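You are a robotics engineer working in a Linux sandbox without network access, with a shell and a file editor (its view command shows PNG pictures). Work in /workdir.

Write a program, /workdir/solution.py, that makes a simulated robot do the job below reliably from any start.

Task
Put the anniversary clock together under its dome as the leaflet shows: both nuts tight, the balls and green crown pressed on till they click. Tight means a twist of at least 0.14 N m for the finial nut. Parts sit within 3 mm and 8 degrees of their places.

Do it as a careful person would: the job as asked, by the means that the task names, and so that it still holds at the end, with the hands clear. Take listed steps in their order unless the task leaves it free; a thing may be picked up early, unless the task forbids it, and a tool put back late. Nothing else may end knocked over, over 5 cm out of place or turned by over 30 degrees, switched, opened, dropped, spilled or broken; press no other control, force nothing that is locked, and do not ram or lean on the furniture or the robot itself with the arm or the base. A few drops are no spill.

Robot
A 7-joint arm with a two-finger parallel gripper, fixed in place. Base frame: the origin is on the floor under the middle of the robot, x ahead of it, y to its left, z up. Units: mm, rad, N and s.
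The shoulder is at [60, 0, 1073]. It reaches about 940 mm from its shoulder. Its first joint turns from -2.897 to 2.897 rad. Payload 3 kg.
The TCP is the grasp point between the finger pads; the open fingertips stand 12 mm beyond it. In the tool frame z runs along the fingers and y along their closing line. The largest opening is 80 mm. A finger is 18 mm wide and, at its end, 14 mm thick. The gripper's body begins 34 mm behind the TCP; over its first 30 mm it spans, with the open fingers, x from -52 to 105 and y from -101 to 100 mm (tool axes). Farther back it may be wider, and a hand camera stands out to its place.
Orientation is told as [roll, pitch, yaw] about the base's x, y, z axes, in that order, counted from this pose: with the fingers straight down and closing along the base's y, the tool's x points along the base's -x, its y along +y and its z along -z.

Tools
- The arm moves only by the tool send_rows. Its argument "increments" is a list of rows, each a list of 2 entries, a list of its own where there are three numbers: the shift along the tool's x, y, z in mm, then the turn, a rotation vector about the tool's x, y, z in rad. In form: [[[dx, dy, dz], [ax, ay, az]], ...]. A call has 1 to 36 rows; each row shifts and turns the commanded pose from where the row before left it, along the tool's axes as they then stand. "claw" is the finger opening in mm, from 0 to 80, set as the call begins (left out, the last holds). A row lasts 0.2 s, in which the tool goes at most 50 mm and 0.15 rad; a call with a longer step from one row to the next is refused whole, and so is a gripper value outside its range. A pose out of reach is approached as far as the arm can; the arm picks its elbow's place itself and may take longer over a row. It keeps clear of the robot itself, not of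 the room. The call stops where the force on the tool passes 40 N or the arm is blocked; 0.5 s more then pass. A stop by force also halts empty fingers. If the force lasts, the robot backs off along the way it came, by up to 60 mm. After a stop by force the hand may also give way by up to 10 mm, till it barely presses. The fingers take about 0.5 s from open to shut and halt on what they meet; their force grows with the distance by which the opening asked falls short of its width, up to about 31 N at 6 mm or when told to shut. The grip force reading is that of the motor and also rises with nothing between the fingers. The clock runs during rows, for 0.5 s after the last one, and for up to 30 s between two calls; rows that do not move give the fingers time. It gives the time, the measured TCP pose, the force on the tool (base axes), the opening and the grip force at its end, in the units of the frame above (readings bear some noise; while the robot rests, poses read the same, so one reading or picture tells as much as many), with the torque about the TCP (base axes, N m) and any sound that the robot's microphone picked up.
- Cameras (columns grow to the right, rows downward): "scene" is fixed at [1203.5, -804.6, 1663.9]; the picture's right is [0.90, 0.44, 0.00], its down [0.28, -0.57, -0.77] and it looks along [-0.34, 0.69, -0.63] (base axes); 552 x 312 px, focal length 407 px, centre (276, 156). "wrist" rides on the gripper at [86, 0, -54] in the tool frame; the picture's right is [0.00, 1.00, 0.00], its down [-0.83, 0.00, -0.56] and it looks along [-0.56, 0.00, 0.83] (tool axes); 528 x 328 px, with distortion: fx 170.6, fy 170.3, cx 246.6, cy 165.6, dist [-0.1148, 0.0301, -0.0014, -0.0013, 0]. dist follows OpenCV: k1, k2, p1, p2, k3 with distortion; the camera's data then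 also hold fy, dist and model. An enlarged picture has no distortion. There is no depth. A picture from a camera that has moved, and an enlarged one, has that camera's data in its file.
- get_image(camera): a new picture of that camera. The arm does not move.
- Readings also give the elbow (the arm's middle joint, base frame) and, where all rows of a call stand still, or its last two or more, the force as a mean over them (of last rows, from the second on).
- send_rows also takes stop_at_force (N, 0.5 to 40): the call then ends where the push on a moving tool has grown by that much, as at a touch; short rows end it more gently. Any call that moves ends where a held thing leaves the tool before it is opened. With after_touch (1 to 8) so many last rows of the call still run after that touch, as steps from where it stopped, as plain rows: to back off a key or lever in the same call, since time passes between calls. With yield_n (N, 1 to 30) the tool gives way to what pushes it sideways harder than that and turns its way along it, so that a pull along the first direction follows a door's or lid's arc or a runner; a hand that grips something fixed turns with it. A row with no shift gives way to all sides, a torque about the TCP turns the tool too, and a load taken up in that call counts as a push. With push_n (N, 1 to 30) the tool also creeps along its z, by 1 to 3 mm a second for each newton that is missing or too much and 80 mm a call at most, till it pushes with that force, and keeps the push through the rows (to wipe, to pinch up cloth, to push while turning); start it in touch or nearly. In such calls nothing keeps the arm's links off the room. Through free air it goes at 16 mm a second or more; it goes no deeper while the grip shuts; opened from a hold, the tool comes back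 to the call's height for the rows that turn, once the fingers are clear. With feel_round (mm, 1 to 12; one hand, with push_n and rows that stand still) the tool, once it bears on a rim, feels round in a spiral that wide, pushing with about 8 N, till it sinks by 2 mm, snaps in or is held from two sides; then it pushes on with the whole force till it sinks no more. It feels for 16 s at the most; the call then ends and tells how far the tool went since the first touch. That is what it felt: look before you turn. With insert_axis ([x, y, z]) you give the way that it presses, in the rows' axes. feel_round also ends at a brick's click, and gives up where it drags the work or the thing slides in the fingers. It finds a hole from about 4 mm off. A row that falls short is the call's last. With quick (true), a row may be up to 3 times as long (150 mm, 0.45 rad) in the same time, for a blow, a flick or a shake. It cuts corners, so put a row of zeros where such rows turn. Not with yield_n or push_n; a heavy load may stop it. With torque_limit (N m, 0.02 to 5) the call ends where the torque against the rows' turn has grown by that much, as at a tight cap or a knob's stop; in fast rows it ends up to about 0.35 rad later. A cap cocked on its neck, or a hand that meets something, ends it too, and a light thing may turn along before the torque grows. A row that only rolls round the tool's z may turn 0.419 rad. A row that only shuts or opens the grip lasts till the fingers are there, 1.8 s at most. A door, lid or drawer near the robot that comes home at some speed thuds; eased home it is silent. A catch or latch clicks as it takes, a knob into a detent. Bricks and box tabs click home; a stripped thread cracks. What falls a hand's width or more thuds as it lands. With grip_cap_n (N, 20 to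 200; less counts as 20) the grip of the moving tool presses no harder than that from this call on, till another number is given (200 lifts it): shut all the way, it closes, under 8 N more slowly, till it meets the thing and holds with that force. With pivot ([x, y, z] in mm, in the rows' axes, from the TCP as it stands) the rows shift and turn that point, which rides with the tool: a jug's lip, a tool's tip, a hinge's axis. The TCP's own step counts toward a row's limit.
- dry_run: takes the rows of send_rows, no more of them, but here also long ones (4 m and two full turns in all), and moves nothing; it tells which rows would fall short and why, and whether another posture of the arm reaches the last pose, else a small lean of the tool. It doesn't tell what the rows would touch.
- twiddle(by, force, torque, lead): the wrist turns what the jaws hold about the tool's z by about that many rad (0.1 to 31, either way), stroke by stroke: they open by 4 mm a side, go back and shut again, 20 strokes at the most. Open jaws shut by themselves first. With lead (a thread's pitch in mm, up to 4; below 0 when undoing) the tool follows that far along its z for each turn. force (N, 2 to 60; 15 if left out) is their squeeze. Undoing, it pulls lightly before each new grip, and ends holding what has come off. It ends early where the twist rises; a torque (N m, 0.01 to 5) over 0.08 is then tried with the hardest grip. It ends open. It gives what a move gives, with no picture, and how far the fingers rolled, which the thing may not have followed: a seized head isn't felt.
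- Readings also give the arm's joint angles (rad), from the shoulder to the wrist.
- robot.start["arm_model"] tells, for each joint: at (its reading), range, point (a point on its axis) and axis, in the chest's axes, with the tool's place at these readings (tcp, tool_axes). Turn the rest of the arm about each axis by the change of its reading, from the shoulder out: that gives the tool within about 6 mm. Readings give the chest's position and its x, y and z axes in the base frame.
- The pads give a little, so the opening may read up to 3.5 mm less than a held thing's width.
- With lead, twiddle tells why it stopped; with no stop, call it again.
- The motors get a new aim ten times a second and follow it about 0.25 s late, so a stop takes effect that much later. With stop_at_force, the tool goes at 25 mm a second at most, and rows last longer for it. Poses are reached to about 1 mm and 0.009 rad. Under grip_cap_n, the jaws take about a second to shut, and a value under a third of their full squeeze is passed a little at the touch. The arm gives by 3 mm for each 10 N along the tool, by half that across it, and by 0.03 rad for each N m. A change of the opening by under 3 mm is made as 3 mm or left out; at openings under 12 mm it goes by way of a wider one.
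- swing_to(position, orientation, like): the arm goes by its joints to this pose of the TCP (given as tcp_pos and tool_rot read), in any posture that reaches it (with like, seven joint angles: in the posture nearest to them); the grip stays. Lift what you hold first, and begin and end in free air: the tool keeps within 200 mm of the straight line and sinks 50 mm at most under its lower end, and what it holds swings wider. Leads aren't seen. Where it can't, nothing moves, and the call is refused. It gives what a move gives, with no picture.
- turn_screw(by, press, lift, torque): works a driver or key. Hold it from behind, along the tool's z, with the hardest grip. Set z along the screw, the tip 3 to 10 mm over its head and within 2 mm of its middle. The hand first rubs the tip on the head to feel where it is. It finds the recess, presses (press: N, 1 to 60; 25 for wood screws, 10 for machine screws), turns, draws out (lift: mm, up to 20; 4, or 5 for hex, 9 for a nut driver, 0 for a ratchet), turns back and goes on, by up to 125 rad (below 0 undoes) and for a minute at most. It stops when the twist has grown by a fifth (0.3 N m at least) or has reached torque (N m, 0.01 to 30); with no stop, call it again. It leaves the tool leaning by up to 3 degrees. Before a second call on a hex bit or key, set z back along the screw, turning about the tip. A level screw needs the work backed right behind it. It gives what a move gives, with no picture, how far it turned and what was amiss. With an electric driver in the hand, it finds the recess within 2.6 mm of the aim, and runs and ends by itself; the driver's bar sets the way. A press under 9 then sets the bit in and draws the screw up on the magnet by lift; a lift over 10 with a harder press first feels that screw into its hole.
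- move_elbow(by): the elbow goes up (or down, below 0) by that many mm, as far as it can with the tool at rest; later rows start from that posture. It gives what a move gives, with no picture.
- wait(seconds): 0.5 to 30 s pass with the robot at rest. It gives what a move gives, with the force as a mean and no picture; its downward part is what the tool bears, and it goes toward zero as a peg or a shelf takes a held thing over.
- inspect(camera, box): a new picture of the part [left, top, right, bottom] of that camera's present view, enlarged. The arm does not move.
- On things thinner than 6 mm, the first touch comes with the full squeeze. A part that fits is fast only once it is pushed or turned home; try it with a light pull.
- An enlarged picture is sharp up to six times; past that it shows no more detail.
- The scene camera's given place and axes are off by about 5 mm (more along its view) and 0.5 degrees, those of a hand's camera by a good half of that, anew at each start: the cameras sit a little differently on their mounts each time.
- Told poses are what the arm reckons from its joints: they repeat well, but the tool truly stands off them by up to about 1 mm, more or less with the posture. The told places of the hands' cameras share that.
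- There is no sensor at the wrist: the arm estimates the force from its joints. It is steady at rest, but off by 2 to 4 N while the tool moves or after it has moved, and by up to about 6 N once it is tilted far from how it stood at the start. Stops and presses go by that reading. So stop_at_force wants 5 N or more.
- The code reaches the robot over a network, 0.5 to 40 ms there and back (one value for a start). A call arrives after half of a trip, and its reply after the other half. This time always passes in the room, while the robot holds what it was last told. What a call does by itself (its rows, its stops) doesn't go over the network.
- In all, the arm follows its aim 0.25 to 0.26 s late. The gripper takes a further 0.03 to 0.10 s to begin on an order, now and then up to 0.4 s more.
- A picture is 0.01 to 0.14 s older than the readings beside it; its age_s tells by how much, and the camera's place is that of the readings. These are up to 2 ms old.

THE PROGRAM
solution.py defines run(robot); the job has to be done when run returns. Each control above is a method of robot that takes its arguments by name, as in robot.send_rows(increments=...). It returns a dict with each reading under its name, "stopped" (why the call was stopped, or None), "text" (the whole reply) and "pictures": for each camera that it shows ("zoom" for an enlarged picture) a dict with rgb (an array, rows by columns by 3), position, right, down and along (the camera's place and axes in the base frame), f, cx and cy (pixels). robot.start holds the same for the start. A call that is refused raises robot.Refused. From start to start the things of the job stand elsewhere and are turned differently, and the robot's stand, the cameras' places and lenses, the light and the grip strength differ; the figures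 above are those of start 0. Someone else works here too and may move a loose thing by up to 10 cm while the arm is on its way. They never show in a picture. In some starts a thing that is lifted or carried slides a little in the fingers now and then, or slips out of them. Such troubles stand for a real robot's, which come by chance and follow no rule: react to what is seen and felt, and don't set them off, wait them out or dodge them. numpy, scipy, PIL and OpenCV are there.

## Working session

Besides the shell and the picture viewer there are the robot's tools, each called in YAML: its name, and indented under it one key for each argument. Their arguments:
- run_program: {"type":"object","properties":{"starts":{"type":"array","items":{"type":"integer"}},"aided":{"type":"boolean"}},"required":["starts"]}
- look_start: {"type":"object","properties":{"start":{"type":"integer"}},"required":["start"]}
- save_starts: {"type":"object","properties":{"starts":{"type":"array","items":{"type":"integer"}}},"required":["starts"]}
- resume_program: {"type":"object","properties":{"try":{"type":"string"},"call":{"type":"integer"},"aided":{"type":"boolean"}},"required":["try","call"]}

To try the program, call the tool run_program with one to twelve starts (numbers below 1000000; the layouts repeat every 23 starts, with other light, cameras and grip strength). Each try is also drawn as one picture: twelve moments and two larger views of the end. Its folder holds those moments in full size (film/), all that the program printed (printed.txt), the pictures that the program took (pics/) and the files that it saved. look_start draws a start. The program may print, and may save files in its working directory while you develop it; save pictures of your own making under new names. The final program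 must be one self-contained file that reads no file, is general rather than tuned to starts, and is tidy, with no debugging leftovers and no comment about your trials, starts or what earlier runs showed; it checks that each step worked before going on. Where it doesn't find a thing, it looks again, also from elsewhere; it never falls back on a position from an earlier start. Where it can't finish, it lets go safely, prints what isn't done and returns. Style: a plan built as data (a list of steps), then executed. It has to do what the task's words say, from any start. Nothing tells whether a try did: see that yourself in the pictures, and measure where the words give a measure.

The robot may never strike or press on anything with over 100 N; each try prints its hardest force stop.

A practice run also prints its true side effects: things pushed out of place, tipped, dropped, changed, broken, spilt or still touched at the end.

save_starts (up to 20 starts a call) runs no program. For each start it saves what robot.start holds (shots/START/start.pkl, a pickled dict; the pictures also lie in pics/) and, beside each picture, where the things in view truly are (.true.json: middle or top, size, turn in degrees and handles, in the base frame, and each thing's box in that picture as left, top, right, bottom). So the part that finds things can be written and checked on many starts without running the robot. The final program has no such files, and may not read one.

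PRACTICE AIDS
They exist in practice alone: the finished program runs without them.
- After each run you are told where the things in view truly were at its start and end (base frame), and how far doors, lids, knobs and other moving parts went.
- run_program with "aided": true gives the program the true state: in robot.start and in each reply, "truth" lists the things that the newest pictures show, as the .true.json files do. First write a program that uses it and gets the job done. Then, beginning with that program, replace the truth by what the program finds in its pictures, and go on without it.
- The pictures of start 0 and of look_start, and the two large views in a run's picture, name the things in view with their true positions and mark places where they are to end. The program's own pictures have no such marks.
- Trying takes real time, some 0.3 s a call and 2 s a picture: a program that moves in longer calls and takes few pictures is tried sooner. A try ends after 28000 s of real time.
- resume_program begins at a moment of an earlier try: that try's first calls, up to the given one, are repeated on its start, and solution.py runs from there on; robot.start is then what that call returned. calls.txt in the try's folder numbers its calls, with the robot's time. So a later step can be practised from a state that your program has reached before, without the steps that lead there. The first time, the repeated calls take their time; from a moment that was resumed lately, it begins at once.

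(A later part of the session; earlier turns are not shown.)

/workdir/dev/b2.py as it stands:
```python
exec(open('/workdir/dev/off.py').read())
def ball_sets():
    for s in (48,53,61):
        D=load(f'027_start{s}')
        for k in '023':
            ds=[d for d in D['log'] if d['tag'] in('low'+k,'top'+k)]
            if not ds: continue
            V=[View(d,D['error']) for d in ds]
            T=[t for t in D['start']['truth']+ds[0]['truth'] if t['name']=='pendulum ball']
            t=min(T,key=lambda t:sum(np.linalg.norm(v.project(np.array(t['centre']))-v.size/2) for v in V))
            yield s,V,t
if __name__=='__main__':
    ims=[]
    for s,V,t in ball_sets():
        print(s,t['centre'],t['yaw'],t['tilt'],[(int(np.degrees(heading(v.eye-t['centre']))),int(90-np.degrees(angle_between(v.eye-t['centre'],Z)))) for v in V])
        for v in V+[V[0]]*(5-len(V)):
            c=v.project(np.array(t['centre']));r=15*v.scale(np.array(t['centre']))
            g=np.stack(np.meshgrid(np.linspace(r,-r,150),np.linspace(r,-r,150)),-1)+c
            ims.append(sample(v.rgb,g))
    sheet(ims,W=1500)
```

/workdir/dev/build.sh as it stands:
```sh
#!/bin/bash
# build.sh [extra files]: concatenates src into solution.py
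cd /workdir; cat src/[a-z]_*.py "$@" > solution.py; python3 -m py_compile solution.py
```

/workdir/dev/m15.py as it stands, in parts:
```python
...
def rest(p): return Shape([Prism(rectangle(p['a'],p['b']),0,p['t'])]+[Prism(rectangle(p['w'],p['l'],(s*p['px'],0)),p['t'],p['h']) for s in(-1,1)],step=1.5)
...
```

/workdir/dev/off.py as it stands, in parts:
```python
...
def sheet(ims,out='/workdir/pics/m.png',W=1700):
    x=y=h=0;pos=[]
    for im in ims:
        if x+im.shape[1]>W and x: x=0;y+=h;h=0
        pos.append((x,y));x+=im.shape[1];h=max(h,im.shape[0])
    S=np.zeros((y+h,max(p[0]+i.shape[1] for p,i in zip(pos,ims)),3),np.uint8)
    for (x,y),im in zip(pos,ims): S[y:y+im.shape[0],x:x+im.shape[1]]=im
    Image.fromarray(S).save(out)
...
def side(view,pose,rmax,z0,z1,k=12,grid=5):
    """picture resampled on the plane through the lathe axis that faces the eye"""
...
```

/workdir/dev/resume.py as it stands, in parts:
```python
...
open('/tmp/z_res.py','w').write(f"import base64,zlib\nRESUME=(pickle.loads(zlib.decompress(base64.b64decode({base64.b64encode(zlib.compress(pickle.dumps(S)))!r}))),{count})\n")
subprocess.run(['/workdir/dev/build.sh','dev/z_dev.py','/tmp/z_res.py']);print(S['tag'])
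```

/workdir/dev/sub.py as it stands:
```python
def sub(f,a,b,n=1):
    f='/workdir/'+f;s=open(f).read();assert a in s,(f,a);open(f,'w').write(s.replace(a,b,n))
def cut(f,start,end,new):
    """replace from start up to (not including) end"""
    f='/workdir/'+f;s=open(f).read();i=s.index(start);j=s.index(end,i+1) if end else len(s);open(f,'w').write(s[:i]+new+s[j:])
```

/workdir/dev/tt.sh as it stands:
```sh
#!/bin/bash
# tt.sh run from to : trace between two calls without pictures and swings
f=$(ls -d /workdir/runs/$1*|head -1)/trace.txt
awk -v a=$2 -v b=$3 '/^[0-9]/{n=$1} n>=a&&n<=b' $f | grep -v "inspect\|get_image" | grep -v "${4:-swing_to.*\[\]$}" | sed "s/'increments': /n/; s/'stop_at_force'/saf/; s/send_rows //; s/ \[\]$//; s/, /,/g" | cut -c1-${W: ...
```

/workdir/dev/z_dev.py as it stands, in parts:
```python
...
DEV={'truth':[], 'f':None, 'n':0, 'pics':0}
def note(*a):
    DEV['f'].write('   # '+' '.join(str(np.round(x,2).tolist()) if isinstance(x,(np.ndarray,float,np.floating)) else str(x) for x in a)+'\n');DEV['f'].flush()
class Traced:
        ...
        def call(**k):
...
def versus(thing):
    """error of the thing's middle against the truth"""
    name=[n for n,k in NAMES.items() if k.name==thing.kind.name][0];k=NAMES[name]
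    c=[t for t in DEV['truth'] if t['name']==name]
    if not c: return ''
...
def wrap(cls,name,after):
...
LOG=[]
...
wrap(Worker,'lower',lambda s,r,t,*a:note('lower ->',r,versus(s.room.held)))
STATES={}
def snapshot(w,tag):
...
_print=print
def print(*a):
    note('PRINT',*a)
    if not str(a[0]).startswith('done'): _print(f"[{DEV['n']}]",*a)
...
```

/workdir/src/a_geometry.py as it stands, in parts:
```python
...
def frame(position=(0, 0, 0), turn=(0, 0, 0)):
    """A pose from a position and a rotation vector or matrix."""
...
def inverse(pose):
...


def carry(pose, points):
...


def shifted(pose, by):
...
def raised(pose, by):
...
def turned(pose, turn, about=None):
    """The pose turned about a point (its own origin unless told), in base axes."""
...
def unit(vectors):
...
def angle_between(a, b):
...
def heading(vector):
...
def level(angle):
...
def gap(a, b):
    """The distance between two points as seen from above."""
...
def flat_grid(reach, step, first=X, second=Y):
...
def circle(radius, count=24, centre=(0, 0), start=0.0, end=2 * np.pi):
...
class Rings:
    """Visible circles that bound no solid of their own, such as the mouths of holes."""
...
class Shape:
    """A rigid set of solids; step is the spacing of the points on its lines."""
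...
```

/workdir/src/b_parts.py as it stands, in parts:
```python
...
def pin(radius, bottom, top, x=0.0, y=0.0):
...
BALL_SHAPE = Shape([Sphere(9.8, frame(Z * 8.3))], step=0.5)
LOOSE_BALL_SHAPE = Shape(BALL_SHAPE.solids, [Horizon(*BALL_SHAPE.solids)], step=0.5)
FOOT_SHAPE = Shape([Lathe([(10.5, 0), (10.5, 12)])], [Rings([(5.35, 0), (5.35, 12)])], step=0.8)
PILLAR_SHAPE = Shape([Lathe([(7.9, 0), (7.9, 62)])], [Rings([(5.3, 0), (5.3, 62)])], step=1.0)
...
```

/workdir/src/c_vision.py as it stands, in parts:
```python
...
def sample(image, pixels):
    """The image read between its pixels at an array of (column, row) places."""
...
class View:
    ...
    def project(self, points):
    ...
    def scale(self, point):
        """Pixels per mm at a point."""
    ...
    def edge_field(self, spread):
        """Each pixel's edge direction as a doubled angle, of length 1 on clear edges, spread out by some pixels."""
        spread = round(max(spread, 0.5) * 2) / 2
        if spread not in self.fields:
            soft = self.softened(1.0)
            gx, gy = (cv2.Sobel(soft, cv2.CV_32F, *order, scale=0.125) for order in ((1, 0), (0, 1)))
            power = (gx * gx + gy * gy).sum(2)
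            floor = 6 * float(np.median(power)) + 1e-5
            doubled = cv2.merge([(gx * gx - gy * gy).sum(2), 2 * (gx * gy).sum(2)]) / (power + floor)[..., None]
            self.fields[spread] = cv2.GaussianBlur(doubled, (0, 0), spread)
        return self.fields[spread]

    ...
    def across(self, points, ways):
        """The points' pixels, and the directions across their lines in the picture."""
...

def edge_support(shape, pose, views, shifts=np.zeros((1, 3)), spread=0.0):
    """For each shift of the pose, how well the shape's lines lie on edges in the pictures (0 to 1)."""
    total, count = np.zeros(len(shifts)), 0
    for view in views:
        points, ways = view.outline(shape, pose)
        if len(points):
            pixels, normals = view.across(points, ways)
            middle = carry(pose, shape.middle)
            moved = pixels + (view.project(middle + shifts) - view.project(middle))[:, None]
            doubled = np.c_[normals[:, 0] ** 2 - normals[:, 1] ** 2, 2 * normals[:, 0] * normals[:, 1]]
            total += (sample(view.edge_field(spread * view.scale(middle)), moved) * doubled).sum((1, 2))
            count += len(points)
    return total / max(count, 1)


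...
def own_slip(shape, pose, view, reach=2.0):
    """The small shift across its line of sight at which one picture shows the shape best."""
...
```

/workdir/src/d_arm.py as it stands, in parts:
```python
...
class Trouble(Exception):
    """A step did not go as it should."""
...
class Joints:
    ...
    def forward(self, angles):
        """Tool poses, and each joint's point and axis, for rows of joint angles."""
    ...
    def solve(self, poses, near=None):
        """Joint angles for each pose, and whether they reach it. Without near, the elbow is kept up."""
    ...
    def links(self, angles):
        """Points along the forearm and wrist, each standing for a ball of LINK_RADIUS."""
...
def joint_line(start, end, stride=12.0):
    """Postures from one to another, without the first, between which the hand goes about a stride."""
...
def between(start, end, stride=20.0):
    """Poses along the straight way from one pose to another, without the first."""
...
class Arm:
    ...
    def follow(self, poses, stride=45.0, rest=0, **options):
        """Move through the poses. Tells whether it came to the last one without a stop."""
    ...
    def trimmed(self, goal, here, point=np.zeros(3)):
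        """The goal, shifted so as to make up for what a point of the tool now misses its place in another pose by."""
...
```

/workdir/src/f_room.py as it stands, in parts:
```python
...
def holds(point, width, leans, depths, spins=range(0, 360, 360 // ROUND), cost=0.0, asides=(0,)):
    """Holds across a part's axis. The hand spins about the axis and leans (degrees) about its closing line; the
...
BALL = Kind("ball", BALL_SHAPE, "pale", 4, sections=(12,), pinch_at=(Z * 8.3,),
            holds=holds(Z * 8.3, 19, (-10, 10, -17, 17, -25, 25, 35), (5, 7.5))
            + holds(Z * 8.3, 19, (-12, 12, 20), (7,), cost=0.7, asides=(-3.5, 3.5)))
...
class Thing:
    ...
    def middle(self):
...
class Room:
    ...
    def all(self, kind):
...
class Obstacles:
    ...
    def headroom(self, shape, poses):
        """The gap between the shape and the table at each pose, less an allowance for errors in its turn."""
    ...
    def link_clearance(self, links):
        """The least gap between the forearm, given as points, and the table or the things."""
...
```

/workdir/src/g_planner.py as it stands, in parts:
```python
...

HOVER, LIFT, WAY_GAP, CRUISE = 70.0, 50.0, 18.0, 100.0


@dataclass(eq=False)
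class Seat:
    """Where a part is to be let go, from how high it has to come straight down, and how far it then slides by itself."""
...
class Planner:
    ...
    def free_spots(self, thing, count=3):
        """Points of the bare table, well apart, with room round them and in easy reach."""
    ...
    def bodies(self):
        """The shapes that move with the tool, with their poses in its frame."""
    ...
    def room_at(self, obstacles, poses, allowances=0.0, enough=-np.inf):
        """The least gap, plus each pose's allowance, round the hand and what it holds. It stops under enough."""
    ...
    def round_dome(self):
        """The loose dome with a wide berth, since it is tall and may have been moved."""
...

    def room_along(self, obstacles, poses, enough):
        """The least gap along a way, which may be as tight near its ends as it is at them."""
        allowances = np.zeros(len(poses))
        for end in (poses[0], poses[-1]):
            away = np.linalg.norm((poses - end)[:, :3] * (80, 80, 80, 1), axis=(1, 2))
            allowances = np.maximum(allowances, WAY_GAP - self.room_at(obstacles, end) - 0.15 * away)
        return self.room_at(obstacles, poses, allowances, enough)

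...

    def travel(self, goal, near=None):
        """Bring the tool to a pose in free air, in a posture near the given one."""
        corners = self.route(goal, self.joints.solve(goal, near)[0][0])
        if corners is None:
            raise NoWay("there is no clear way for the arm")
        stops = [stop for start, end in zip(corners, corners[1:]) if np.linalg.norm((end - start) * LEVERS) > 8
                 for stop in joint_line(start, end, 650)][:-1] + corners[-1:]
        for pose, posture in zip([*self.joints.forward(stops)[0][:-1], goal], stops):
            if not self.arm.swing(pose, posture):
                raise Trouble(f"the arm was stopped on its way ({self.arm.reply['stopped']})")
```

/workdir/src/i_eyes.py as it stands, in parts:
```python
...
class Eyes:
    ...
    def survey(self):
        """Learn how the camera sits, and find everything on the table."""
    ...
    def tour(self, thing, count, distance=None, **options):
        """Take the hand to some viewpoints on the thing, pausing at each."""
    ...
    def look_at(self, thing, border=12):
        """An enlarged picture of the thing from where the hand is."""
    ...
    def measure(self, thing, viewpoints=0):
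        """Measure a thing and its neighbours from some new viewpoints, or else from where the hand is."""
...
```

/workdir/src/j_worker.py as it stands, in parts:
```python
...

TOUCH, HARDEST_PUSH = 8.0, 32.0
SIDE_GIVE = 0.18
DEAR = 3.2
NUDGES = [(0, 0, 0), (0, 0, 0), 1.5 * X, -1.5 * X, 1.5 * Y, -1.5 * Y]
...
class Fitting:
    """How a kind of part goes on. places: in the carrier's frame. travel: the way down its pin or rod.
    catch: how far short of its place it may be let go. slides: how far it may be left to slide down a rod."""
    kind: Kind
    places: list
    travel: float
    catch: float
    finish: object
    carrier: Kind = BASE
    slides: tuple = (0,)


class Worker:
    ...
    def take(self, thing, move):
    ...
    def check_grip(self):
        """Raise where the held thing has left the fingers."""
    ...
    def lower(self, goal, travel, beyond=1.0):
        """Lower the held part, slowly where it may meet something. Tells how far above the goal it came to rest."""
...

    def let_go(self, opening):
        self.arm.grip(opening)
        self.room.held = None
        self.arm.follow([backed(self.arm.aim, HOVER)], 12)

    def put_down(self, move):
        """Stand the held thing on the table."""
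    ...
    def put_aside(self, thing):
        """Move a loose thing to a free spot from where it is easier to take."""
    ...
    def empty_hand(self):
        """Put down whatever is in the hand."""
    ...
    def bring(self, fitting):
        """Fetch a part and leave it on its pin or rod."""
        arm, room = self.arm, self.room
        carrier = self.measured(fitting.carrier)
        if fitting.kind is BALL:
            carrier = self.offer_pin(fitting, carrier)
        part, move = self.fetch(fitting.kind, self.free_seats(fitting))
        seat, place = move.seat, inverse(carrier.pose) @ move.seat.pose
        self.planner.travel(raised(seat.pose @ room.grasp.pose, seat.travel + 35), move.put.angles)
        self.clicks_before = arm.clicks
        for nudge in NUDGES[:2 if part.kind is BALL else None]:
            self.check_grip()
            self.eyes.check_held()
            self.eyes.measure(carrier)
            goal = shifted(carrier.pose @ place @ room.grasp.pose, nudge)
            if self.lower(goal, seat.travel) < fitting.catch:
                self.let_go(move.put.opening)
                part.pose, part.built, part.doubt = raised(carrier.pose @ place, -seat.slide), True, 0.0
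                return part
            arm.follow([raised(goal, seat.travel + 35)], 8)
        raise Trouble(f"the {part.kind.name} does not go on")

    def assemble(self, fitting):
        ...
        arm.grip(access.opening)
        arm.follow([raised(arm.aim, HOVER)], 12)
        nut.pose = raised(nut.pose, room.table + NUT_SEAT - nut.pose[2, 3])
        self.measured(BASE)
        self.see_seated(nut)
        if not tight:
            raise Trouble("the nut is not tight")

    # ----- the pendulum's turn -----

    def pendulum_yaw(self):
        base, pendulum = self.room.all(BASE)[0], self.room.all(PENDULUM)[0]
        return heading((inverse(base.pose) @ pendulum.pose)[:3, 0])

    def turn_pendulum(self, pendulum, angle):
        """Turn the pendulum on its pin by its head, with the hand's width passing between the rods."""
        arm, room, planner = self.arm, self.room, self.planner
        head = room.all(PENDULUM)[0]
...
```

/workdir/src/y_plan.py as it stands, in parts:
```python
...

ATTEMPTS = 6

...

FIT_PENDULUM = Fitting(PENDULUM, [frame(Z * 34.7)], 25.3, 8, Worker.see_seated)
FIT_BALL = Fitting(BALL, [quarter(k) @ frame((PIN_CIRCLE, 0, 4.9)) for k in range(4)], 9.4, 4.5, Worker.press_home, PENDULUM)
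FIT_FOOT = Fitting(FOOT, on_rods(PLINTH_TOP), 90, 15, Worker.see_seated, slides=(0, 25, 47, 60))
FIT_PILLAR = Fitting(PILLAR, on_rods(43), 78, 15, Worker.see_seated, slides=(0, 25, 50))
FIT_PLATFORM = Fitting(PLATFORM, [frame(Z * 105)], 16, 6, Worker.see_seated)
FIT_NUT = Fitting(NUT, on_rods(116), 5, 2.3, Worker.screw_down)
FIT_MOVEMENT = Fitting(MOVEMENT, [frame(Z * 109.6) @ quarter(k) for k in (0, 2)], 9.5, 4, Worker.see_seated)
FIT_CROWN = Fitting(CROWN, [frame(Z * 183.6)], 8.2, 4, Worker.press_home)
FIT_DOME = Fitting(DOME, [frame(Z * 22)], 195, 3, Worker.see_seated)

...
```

View /workdir/pics/m.png

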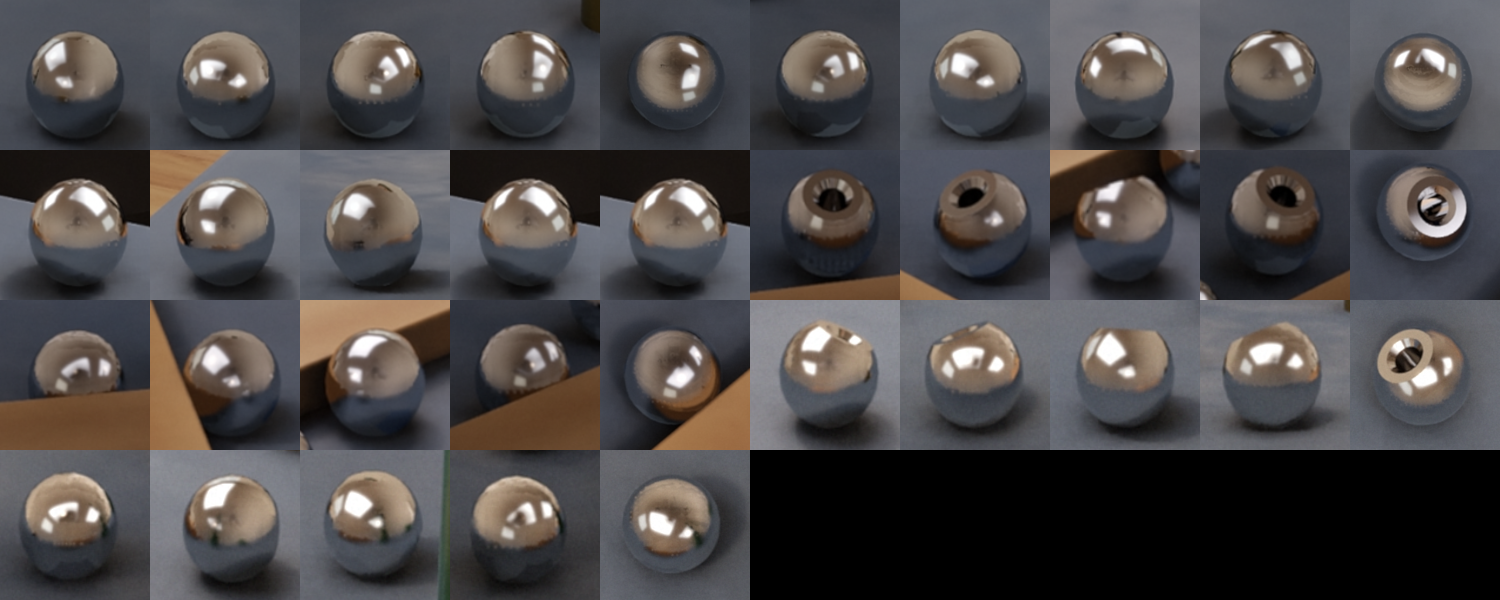

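```bash
cd /workdir && W=420 dev/tt.sh 034_start8 471 490 | grep -v "update"; W=400 dev/tt.sh 034_start5 0 2000 | grep twiddle | cut -c60-;  W=400 dev/tt.sh 034_start20 0 2000 | grep twiddle | cut -c60-; W=200 dev/tt.sh 034_start20 625 642
```

```text
471 {n2,'claw': 33.0} -> 652.4 [209.1,482.3,862.3] [-0.197,1.562,1.92] F[2.7,1.7,-1.8] w32.9
472 {n6} -> 654.1 [172.7,543.0,862.5] [-0.103,1.56,2.012] F[2.3,3.0,-2.8] w32.9
   # height nut 0.5 ERR [0.2,0.2,-0.7] tilt 0/0 yaw -59/120.0
474 {n2,'claw': 33.0} -> 655.2 [172.9,543.0,862.5] [-0.159,1.562,1.958] F[2.1,3.1,-2.9] w32.9
478 {n3} -> 661.0 [211.4,480.3,894.0] [0.002,-0.001,1.859] F[-0.1,-0.5,0.0] w32.9
479 {n7,saf: 8.0} -> 662.9 [211.1,480.2,869.9] [0.002,-0.001,1.859] F[-0.2,-1.3,1.3] w32.9
480 {n2,'claw': 0.0} -> 664.0 [211.0,480.2,869.9] [0.002,-0.001,1.859] F[-0.8,-1.2,1.3] w17.6
481 twiddle {'by': 25,'force': 15,'torque': 0.2,'lead': 1.0} -> 723.0 [211.1,480.3,867.6] [0.002,0.016,-0.586] F[-0.6,0.2,0.4] w28.1 ['fingers rolled: 18.151','strokes: 7']
482 twiddle {'by': 31,'force': 15,'torque': 0.2,'lead': 1.0} -> 790.0 [210.9,480.5,864.4] [0.014,0.007,-0.421] F[0.0,-0.1,0.6] w28.1 ['fingers rolled: 18.675','strokes: 7']
483 twiddle {'by': 31,'force': 15,'torque': 0.2,'lead': 1.0} -> 847.9 [210.7,480.8,863.9] [-0.007,-0.004,2.313] F[0.4,-0.7,-0.1] w28.3 ['fingers rolled: 10.873','strokes: 6','stopped: the twist at the wrist rose to the torque asked for']
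484 {n2,'claw': 33.0} -> 849.0 [210.7,480.8,863.9] [-0.007,-0.004,2.313] F[0.3,-0.7,-0.1] w33.3
485 {n6} -> 850.8 [210.4,480.8,933.8] [-0.007,-0.004,2.313] F[1.1,-0.3,0.3] w33.3
} -> 789.4 [575.8,150.8,867.2] [-0.003,0.005,-2.113] F[-0.2,-0.9,0.1] w28.2 ['fingers rolled: 20.071','strokes: 7']
} -> 871.2 [575.9,149.6,863.9] [0.0,0.003,0.157] F[-1.4,-0.4,1.0] w27.8 ['fingers rolled: 17.558','strokes: 9','stopped: the twist at the wrist rose to the torque asked for']
} -> 1003.2 [585.3,245.1,865.6] [-0.007,0.005,-1.943] F[-1.1,-0.6,0.5] w28.3 ['fingers rolled: 18.85','strokes: 7']
} -> 1078.7 [584.0,247.2,863.4] [0.005,0.012,-1.192] F[-0.3,-1.1,1.4] w28.5 ['fingers rolled: 18.256','strokes: 8','stopped: the twist at the wrist rose to the torque asked for']
} -> 820.7 [564.1,323.0,864.5] [-0.003,-0.012,-1.77] F[-0.5,-1.9,-0.1] w29.4 ['fingers rolled: 20.595','strokes: 7']
} -> 895.4 [564.3,323.4,862.2] [-0.002,0.005,0.813] F[0.2,-0.4,1.2] w28.5 ['fingers rolled: 16.895','strokes: 8','stopped: the twist at the wrist rose to the torque asked for']
} -> 1293.3 [465.2,383.2,866.1] [-0.004,0.0,-1.686] F[-0.3,-0.3,1.8] w29.7 ['fingers rolled: 19.199','strokes: 7']
} -> 1371.3 [464.4,383.1,863.2] [-0.002,0.002,-0.518] F[-0.5,-0.4,1.0] w28.2 ['fingers rolled: 18.256','strokes: 8','stopped: the twist at the wrist rose to the torque asked for']
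   # update nut 2 True [0.58,0.61] [625.66,341.9,748.57] ERR [-0.1,-0.5,-0.4] tilt 90/90 yaw -74/17.0
   # update movement 2 True [0.73,0.67] [618.83,451.6,738.94] ERR [-0.6,-0.6,-1.0] tilt 0/0 yaw -65/-65.0
   # move nut 0.2s None
   # move nut 5.8s ('cost',3.01,'slide',0.0,'open',36,36,'take z',[-0.0,0.0,-1.0],'put z',[0.0,0.0,-1.0],'in tool',[-17.6,-5.1,5.0])
633 {n2,'claw': 36.0} -> 982.1 [651.5,338.2,843.0] [0.002,-0.3,-2.623] F[-0.1,-0.9,1.4] w35.7
   # update nut 1 True [0.59,0.63,0.65] [625.58,341.79,748.49] ERR [-0.2,-0.6,-0.5] tilt 90/90 yaw -74/17.0
   # update movement 1 True [0.73,0.68,0.77] [618.66,451.69,738.93] ERR [-0.8,-0.5,-1.0] tilt 0/0 yaw -65/-65.0
637 {n3} -> 986.3 [634.6,326.2,779.0] [0.0,0.002,2.358] F[0.5,-0.2,-0.1] w35.7
638 {n7,saf: 8.0} -> 988.2 [633.8,325.8,753.1] [0.0,0.002,2.358] F[0.2,-0.2,1.5] w35.7
639 {n2,'claw': 0.0} -> 989.4 [633.9,325.8,753.1] [0.0,0.002,2.358] F[0.2,-0.1,1.3] w0.0
640 {n2,'claw': 36.0} -> 990.5 [633.9,325.8,753.1] [0.0,0.002,2.358] F[0.1,-0.3,1.3] w36.0
641 {n5} -> 992.0 [633.6,325.7,822.8] [0.0,0.002,2.358] F[1.2,-1.2,-0.3] w36.0
   # PRINT trouble (screw nut 2 tight): the fingers did not get hold of the nut
```

```bash
cd /workdir
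cat > /tmp/e.py <<'E'
import sys;sys.path.insert(0,'/workdir/dev')
from sub import *
cut('src/g_planner.py','    def room_along(','    def travel(','''    def is_clear(self, obstacles, poses, share):
        """Whether a way keeps that share of the wanted gap. Near its ends it may be as tight as it is at them."""
        wanted = np.full(len(poses), WAY_GAP)
        for end in (poses[0], poses[-1]):
            away = np.linalg.norm((poses - end)[:, :3] * (80, 80, 80, 1) * [[1], [1], [0.3]], axis=(1, 2))
            wanted = np.minimum(wanted, self.room_at(obstacles, end) + 0.15 * away)
        return self.room_at(obstacles, poses, 1 - np.minimum(share * wanted, wanted), 0) > 0

    def ways(self, goal, angles):
        """Ever higher ways to the goal (up, across and down), each as the postures at its corners and its tool poses."""
        ends, obstacles, shoulder = (self.arm.pose, goal), self.obstacles(), self.joints.shoulder
        lowest = min(end[2, 3] for end in ends)
        if gap(goal[:3, 3], self.arm.pose[:3, 3]) > 100:
            lowest = max(lowest, *(end[2, 3] + CRUISE - obstacles.headroom(shape, end @ place)
                                   for end in ends for shape, place in self.bodies()))
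        for rise, inward in itertools.product((0, 40, 90, 150, 220, 300, 380), (0, 0.6)):
            vias = [shifted(end, Z * max(lowest + rise - end[2, 3], 0) - level(heading(end[:3, 3] - shoulder))
                            * inward * (gap(end[:3, 3], shoulder) - 550)) for end in ends]
            postures, reached = self.joints.solve(vias, [self.arm.angles, angles])
            corners = [self.arm.angles, *postures, angles]
            way = np.concatenate([[self.arm.angles]] + [joint_line(*pair) for pair in zip(corners, corners[1:])])
            if reached.all() and obstacles.link_clearance(self.joints.links(way[::3])) > -10:
                yield corners, self.joints.forward(way)[0]

    def route(self, goal, angles):
        """The corners of the lowest way that is well clear, or else of one that will do; None where there is none."""
        obstacles, dome, tight = self.obstacles(), self.round_dome(), []
        for corners, poses in self.ways(goal, angles):
            if self.is_clear(obstacles, poses, 0.85) and self.is_clear(dome, poses[::3], 0.1):
                return corners
            tight.append((corners, poses))
        return next((corners for share in (0.85, 0.5) for corners, poses in tight if self.is_clear(obstacles, poses, share)), None)

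    def draw_back(self):
        """Take the hand straight out of a tight place, along the freest of a few lines. Tells whether it did."""
        here, obstacles = self.arm.pose, self.obstacles()
        inward = -level(heading(here[:3, 3] - self.joints.shoulder))
        lines = [between(here, shifted(here, 100 * unit(way)), 10)
                 for way in (Z, -here[:3, 2], Z - here[:3, 2], Z + inward, 2 * Z + inward)]
        lines = [line for line in lines if self.joints.solve(line[-1], self.arm.angles)[1].all()]
        rooms = [min(self.room_at(obstacles, line), 5) for line in lines]
        if not lines or max(rooms) < min(self.room_at(obstacles, here), 3) - 1.5:
            return False
        return self.arm.follow(lines[np.argmax(rooms)][-1:], 5, stop_at_force=TOUCH)

''')
sub('src/g_planner.py','''        corners = self.route(goal, self.joints.solve(goal, near)[0][0])
        if corners is None:
''','''        angles = self.joints.solve(goal, near)[0][0]
        corners = self.route(goal, angles)
        if corners is None and self.arm.pose[2, 3] < self.room.table + 300 and self.draw_back():
            corners = self.route(goal, angles)
        if corners is None:
''')
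sub('src/g_planner.py','HOVER, LIFT, WAY_GAP, CRUISE = 70.0, 50.0, 18.0, 100.0\n','HOVER, LIFT, WAY_GAP, CRUISE = 70.0, 50.0, 18.0, 100.0\nTOUCH = 8.0\n')
sub('src/j_worker.py','TOUCH, HARDEST_PUSH = 8.0, 32.0','HARDEST_PUSH = 32.0')
E
python3 /tmp/e.py; grep -n "room_along" src/*.py dev/*.py
```

```text
(no output)
```

```bash
cd /workdir && cat >> src/c_vision.py <<'E'


def ring_support(view, centres, axes, radius):
    """How well a circle round each centre, square to its axis, lies on edges in the picture."""
    first = unit(np.cross(axes, (0.6, 0.0, 0.8)))[:, None]
    second = np.cross(axes[:, None], first)
    cosine, sine = circle(1.0, 20).T[..., None]
    pixels, normals = view.across(centres[:, None] + radius * (first * cosine + second * sine), second * cosine - first * sine)
    edges = sample(view.edge_field(0.3 * view.scale(centres[0])), pixels)
    return (edges * doubled(normals)).sum(2).mean(1)


def find_hole(pose, views):
    """The way that a tilted ball's hole most likely points, and how well the pictures that face it agree."""
    steps = np.arange(6000)
    heights = 1 - steps / len(steps) * 1.85
    holes = np.c_[np.c_[np.cos(2.39996 * steps), np.sin(2.39996 * steps)] * np.sqrt(1 - heights ** 2)[:, None], heights]
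    total, weight = np.zeros(len(holes)), np.full(len(holes), 0.3)
    for view in views:
        centre = carry(pose, BALL_SHAPE.middle) + own_slip(LOOSE_BALL_SHAPE, pose, view, 3.0)
        facing = holes @ unit(view.eye - centre)
        seen = facing > 0.1
        for radius in BALL_MOUTH:
            total[seen] += facing[seen] * ring_support(view, centre + holes[seen] * BALL_SHAPE.middle[2], holes[seen], radius)
        weight[seen] += facing[seen]
    support = total / weight / len(BALL_MOUTH)
    return holes[np.argmax(support)], support.max()
E
cat > /tmp/e.py <<'E'
import sys;sys.path.insert(0,'/workdir/dev')
from sub import *
sub('src/c_vision.py','''            doubled = np.c_[normals[:, 0] ** 2 - normals[:, 1] ** 2, 2 * normals[:, 0] * normals[:, 1]]
            total += (sample(view.edge_field(spread * view.scale(middle)), moved) * doubled).sum((1, 2))
''','''            total += (sample(view.edge_field(spread * view.scale(middle)), moved) * doubled(normals)).sum((1, 2))
''')
sub('src/c_vision.py','''def edge_support(''','''def doubled(normals):
    return np.stack([normals[..., 0] ** 2 - normals[..., 1] ** 2, 2 * normals[..., 0] * normals[..., 1]], -1)


def edge_support(''')
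sub('src/c_vision.py','''            doubled = cv2.merge([(gx * gx - gy * gy).sum(2), 2 * (gx * gy).sum(2)]) / (power + floor)[..., None]
            self.fields[spread] = cv2.GaussianBlur(doubled, (0, 0), spread)''','''            edges = cv2.merge([(gx * gx - gy * gy).sum(2), 2 * (gx * gy).sum(2)]) / (power + floor)[..., None]
            self.fields[spread] = cv2.GaussianBlur(edges, (0, 0), spread)''')
sub('src/b_parts.py','FOOT_SHAPE =','BALL_MOUTH = (5.2, 3.9)\nFOOT_SHAPE =')
E
python3 /tmp/e.py; cat > dev/b3.py <<'E'
__name__='x';exec(open('/workdir/dev/b2.py').read())
import time
print(BALL_SHAPE.middle)
for s,V,t in ball_sets():
    pose=frame(np.array(t['centre'])-Z*(9.0 if t['tilt']==0 else 8.3-.5));t0=time.time()
    h,sup=find_hole(pose,V)
    print(s,t['yaw'],t['tilt'],'->',np.degrees(heading(-h)).round(),np.degrees(angle_between(-h,Z)).round(),sup.round(2),round(time.time()-t0,1))
E
OMP_NUM_THREADS=1 python3 dev/b3.py
```

```text
[0.  0.  8.3]
48 -126.0 0 -> -54.0 63.0 0.33 0.3
48 -117.0 0 -> 41.0 132.0 0.37 0.3
48 106.0 53 -> 64.0 130.0 0.32 0.2
53 143.0 155 -> 20.0 155.0 0.44 0.2
53 -119.0 0 -> 8.0 132.0 0.32 0.2
61 -138.0 155 -> -128.0 158.0 0.32 0.2
61 146.0 81 -> 5.0 143.0 0.29 0.3
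```

```bash
cd /workdir && cat > /tmp/q.py <<'E'
__name__='x';exec(open('/workdir/dev/b2.py').read())
ims=[]
for s,V,t in ball_sets():
    if t['tilt']: print(t)
    if t['tilt']!=155: continue
    pose=frame(np.array(t['centre'])-Z*(8.3-.5));h,sup=find_hole(pose,V)
    for v in V:
        c=carry(pose,Z*8.3)+own_slip(LOOSE_BALL_SHAPE,pose,v,3.0)
        R=frame(c,unit(np.cross(-Z,h))*angle_between(-Z,h))@frame(-Z*8.3)
        sh=Shape(BALL_SHAPE.solids,[Rings([(5.2,0),(3.9,0)])],step=1.2)
        k=int(round(26/v.scale(c)))
        im=cv2.resize(v.rgb,None,fx=k,fy=k,interpolation=cv2.INTER_CUBIC);p,_=sh.lines(R,v.eye)
        for u,w in (v.project(p)+.5)*k-.5: cv2.circle(im,(int(u),int(w)),1,(255,0,255),-1)
        u,w=((v.project(c)+.5)*k).astype(int);ims.append(cv2.resize(im[max(w-320,0):w+320,u-320:u+320][::-1,::-1],(300,300),interpolation=cv2.INTER_AREA))
        print(round(ring_support(v,np.array([c+h*8.3]),np.array([h]),5.2)[0],2),round(ring_support(v,np.array([c+h*8.3]),np.array([h]),3.9)[0],2),round(h@unit(v.eye-c),2),v.scale(c))
sheet(ims,W=1500)
E
python3 /tmp/q.py
```

```text
{'name': 'pendulum ball', 'centre': [186.0, 367.0, 750.0], 'size': [19.0, 19.0, 18.0], 'yaw': 106.0, 'tilt': 53, 'foot_top_z': [735.0, 765.0]}
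{'name': 'pendulum ball', 'centre': [241.0, 736.0, 749.0], 'size': [19.0, 19.0, 18.0], 'yaw': 143.0, 'tilt': 155, 'foot_top_z': [735.0, 762.0]}
0.55 0.48 0.77 4.327058744422758
0.61 0.46 0.61 4.247577082156022
0.58 0.58 0.07 3.5096468200383506
0.6 0.49 0.7 4.259745588572769
0.09 0.64 0.96 6.518420899522406
{'name': 'pendulum ball', 'centre': [424.0, 701.0, 749.0], 'size': [19.0, 19.0, 18.0], 'yaw': -138.0, 'tilt': 155, 'foot_top_z': [736.0, 762.0]}
0.41 0.43 0.28 4.206694053982262
0.37 0.36 0.17 4.219964975295917
0.73 0.77 0.06 4.2258196326851385
0.23 0.26 -0.04 4.234456300883767
0.34 0.44 0.78 6.433633806592949
{'name': 'pendulum ball', 'centre': [565.0, 602.0, 749.0], 'size': [19.0, 19.0, 18.0], 'yaw': 146.0, 'tilt': 81, 'foot_top_z': [735.0, 763.0]}
```

View /workdir/pics/m.png

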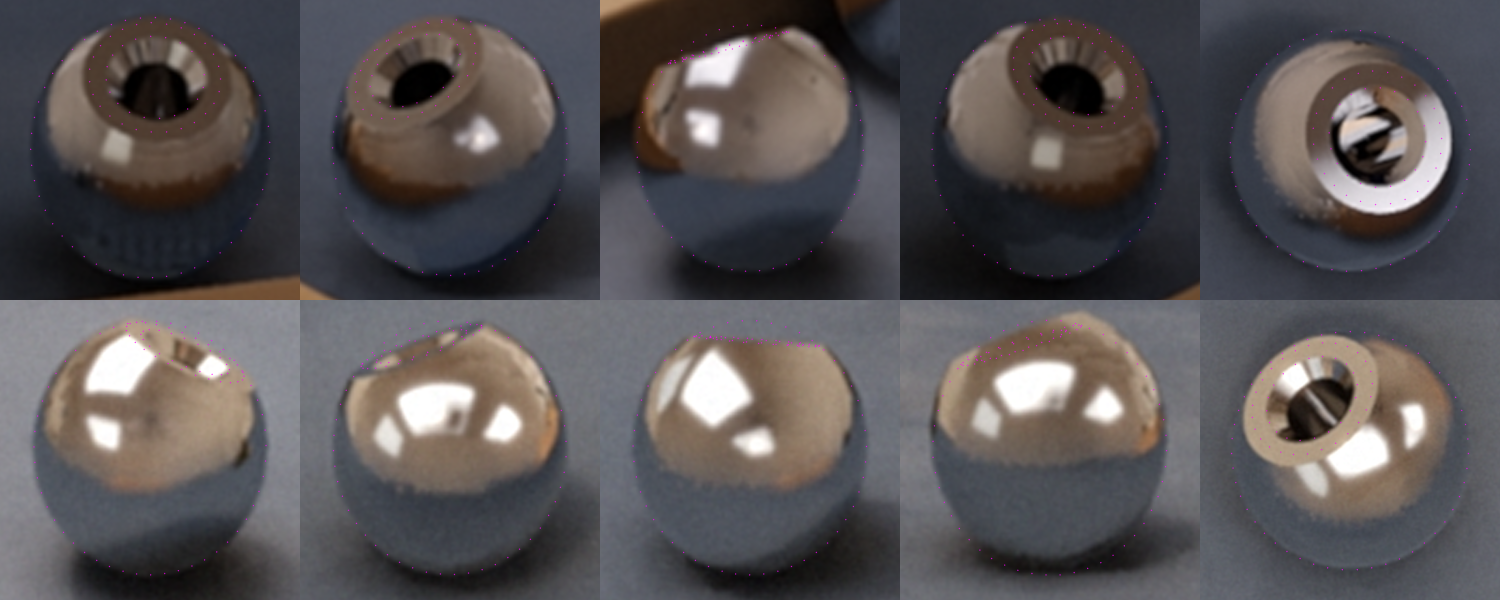

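```bash
cd /workdir && cat > /tmp/q.py <<'E'
__name__='x';exec(open('/workdir/dev/b2.py').read())
from scipy.optimize import minimize
S=[]
for s,V,t in ball_sets():
    if t['tilt']!=155: continue
    pose=frame(np.array(t['centre'])-Z*(8.3-.5));h,sup=find_hole(pose,V)
    S.append((h,[(v,carry(pose,Z*8.3)+own_slip(LOOSE_BALL_SHAPE,pose,v,3.0)) for v in V if h@unit(v.eye-pose[:3,3])>.2]))
hs=flat_grid(.15,.03)
for name,rr in(('rim',np.arange(5,6.6,.2)),('sink',np.arange(3.1,4.4,.2)),('bore',np.arange(1.9,3,.2))):
  best=[]
  for r in rr:
    for d in np.arange(6,9,.3):
        tot=0
        for h,vs in S:
            H=unit(h+hs);tot+=np.mean([ring_support(v,c+H*d,H,r) for v,c in vs],0).max()/2
        best.append((round(tot,2),round(r,1),round(d,1)))
  print(name,[tuple(map(float,b)) for b in sorted(best)[::-1][:6]])
E
OMP_NUM_THREADS=1 python3 /tmp/q.py
```

```text
rim [(0.62, 6.0, 8.1), (0.62, 5.8, 8.1), (0.6, 5.8, 8.4), (0.59, 6.0, 8.4), (0.58, 5.6, 8.1), (0.57, 6.0, 7.8)]
sink [(0.49, 4.1, 8.4), (0.48, 4.1, 8.1), (0.47, 4.3, 8.4), (0.46, 4.3, 8.1), (0.46, 3.9, 8.4), (0.45, 3.9, 8.1)]
bore [(0.45, 2.7, 6.9), (0.45, 2.7, 6.6), (0.45, 2.7, 6.3), (0.45, 2.5, 6.9), (0.44, 2.9, 6.6), (0.44, 2.9, 6.3)]
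```

```bash
cd /workdir && cat > /tmp/e.py <<'E'
import sys;sys.path.insert(0,'/workdir/dev')
from sub import *
sub('src/b_parts.py','BALL_MOUTH = (5.2, 3.9)','BALL_MOUTH = ((5.9, 8.2), (4.1, 8.2), (2.7, 6.7))')
cut('src/c_vision.py','    total, weight = np.zeros(len(holes))',None,'''    totals, weight = np.zeros((len(BALL_MOUTH), len(holes))), np.full(len(holes), 0.15)
    for view in views:
        centre = carry(pose, BALL_SHAPE.middle) + own_slip(LOOSE_BALL_SHAPE, pose, view, 3.0)
        facing = holes @ unit(view.eye - centre) - 0.2
        seen = facing > 0
        for total, (radius, depth) in zip(totals, BALL_MOUTH):
            total[seen] += facing[seen] * ring_support(view, centre + holes[seen] * depth, holes[seen], radius)
        weight[seen] += facing[seen]
    support = (totals.mean(0) + totals.min(0)) / 2 / weight
    return holes[np.argmax(support)], support.max()
''')
E
python3 /tmp/e.py; OMP_NUM_THREADS=1 python3 dev/b3.py
```

```text
[0.  0.  8.3]
48 -126.0 0 -> 4.0 137.0 0.31 0.3
48 -117.0 0 -> 37.0 143.0 0.35 0.3
48 106.0 53 -> 57.0 143.0 0.3 0.2
53 143.0 155 -> 20.0 155.0 0.55 0.3
53 -119.0 0 -> 10.0 144.0 0.32 0.3
61 -138.0 155 -> -128.0 158.0 0.35 0.3
61 146.0 81 -> -10.0 144.0 0.27 0.3
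```

```bash
cd /workdir && cat > /tmp/e.py <<'E'
import sys;sys.path.insert(0,'/workdir/dev')
from sub import *
J='src/j_worker.py'
sub(J,'''    def let_go(self, opening):''','''    def feel_on(self, goal, travel):
        """Let the tool feel the held part onto its pin. Tells how far above the goal it came to rest."""
        arm, above = self.arm, raised(goal, travel + 6)
        if arm.follow([above], 8, stop_at_force=TOUCH):
            aim = arm.trimmed(goal, above, inverse(self.room.grasp.pose)[:3, 3])
            arm.follow([raised(aim, travel + 2.5)], 2, stop_at_force=TOUCH)
        arm.call("send_rows", increments=[[[0, 0, 0], [0, 0, 0]]] * 5, push_n=TOUCH, feel_round=FEEL,
                 insert_axis=(-arm.pose[2, :3]).tolist())
        self.check_grip()
        return arm.pose[2, 3] - goal[2, 3]

    def let_go(self, opening):''')
sub(J,'SIDE_GIVE = 0.18\n','SIDE_GIVE, FEEL = 0.18, 4.0\nTUMBLE = np.radians(68)\n')
sub(J,'''    catch: how far short of its place it may be let go. slides: how far it may be left to slide down a rod."""''',
'''    catch: how far short of its place it may be let go. lower, finish: the skills that bring it there and make it fast.
    slides: how far it may be left to slide down a rod."""''')
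sub(J,'    finish: object\n','    lower: object\n    finish: object\n')
sub(J,'NUDGES[:2 if part.kind is BALL else None]','NUDGES[:1 if part.kind is BALL else None]')
sub(J,'if self.lower(goal, seat.travel) < fitting.catch:','if -4 < fitting.lower(self, goal, seat.travel) < fitting.catch:')
sub(J,'''        raise Trouble(f"the {part.kind.name} does not go on")
''','''        if part.kind is BALL:
            self.right_ball(part)
        raise Trouble(f"the {part.kind.name} did not go on")
''')
sub(J,'''    # ----- the pendulum's turn -----
''','''    # ----- a ball that does not lie on its flat -----

    def tumble(self, ball, hole):
        """Take a ball and put it down again, turned so as to bring its hole as far down as one hold allows."""
        axis, angle = unit(np.cross(hole, -Z)), min(angle_between(hole, -Z), TUMBLE)
        ball.pose = frame(ball.pose[:3, 3], Z * heading(hole))
        choices = holds(Z * 8.3, 19, range(-40, 41, 4), (6, 8), (0, 180))
        seats = [Seat(turned(turned(frame(spot), axis * angle, spot + Z * 8.3), Z * yaw, spot), cost=0.1 * rank)
                 for rank, spot in enumerate(self.planner.free_spots(ball)) for yaw in np.radians(range(0, 360, 45))]
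        move = self.planner.move(ball, seats, choices)
        if move is None:
            return self.put_aside(ball)
        self.take(ball, move)
        self.put_down(move)
        ball.pose = frame(ball.middle - Z * 8.3)

    def right_ball(self, ball):
        """Put the held ball down in the open, and turn it over till no hole shows from any side."""
        self.empty_hand()
        for _ in range(5):
            hole = self.eyes.hole_of(ball)
            if hole is None:
                return
            self.tumble(ball, hole)

    # ----- the pendulum's turn -----
''')
open('/workdir/src/i_eyes.py','a').write('''
    def hole_of(self, ball):
        """The way that a ball's hole points; None where it shows from no side."""
        self.measure(ball, 2)
        views = [self.look_at(ball) for _ in self.tour(ball, 2)]
        views += [self.look_at(ball) for _ in self.tour(ball, 7, 200, pitches=(-0.2, -0.35), row=0.45)]
        hole, support = find_hole(ball.pose, views)
        return hole if support > 0.4 else None
''')
Y='src/y_plan.py'
sub(Y,'25.3, 8, Worker.see_seated','25.3, 8, Worker.feel_on, Worker.see_seated')
sub(Y,'for k in range(4)], 9.4, 4.5, Worker.press_home','for k in range(4)], 9.4, 4.5,\n                   Worker.lower, Worker.press_home')
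sub(Y,'90, 15, Worker.see','90, 15, Worker.lower, Worker.see')
sub(Y,'78, 15, Worker.see','78, 15, Worker.lower, Worker.see')
sub(Y,'16, 6, Worker.see','16, 6, Worker.feel_on, Worker.see')
sub(Y,'5, 2.3, Worker.screw','5, 3.6, Worker.feel_on, Worker.screw')
sub(Y,'9.5, 4, Worker.see','9.5, 4, Worker.feel_on, Worker.see')
sub(Y,'8.2, 4, Worker.press','8.2, 5, Worker.feel_on, Worker.press')
sub(Y,'195, 3, Worker.see','195, 3, Worker.lower, Worker.see')
sub(Y,'ATTEMPTS = 6','ATTEMPTS = 8')
sub('dev/z_dev.py',"STATES={}","wrap(Worker,'feel_on',lambda s,r,t,*a:note('feel ->',r,s.room.held.kind.name,s.arm.pose[:2,3]-a[0][:2,3]))\nSTATES={}")
E
python3 /tmp/e.py; cat > dev/z_exp.py <<'E'
def run(robot):
    r=Traced(robot);w=Worker(r);rng=np.random.default_rng(int(abs(r.start['tcp_pos'][0])))
    T=[t for t in robot.start['truth'] if t['name']=='pendulum ball']
    try:
        w.survey()
        t=max(T,key=lambda t:t['tilt']);ball=min(w.room.all(BALL),key=lambda b:gap(b.middle,t['centre']))
        w.eyes.measure(ball,2);w.put_aside(ball)
        for i in range(7):
            n=DEV['n'];w.eyes.hole_of(ball);_print(i,n,DEV['n'],versus(ball))
            w.tumble(ball,level(rng.uniform(0,6.28)))
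    except Exception: _print(traceback.format_exc()[-700:])
    pickle.dump(LOG,open('looks.pkl','wb'))
E
dev/build.sh dev/z_dev.py dev/z_exp.py
```

```text
(no output)
```

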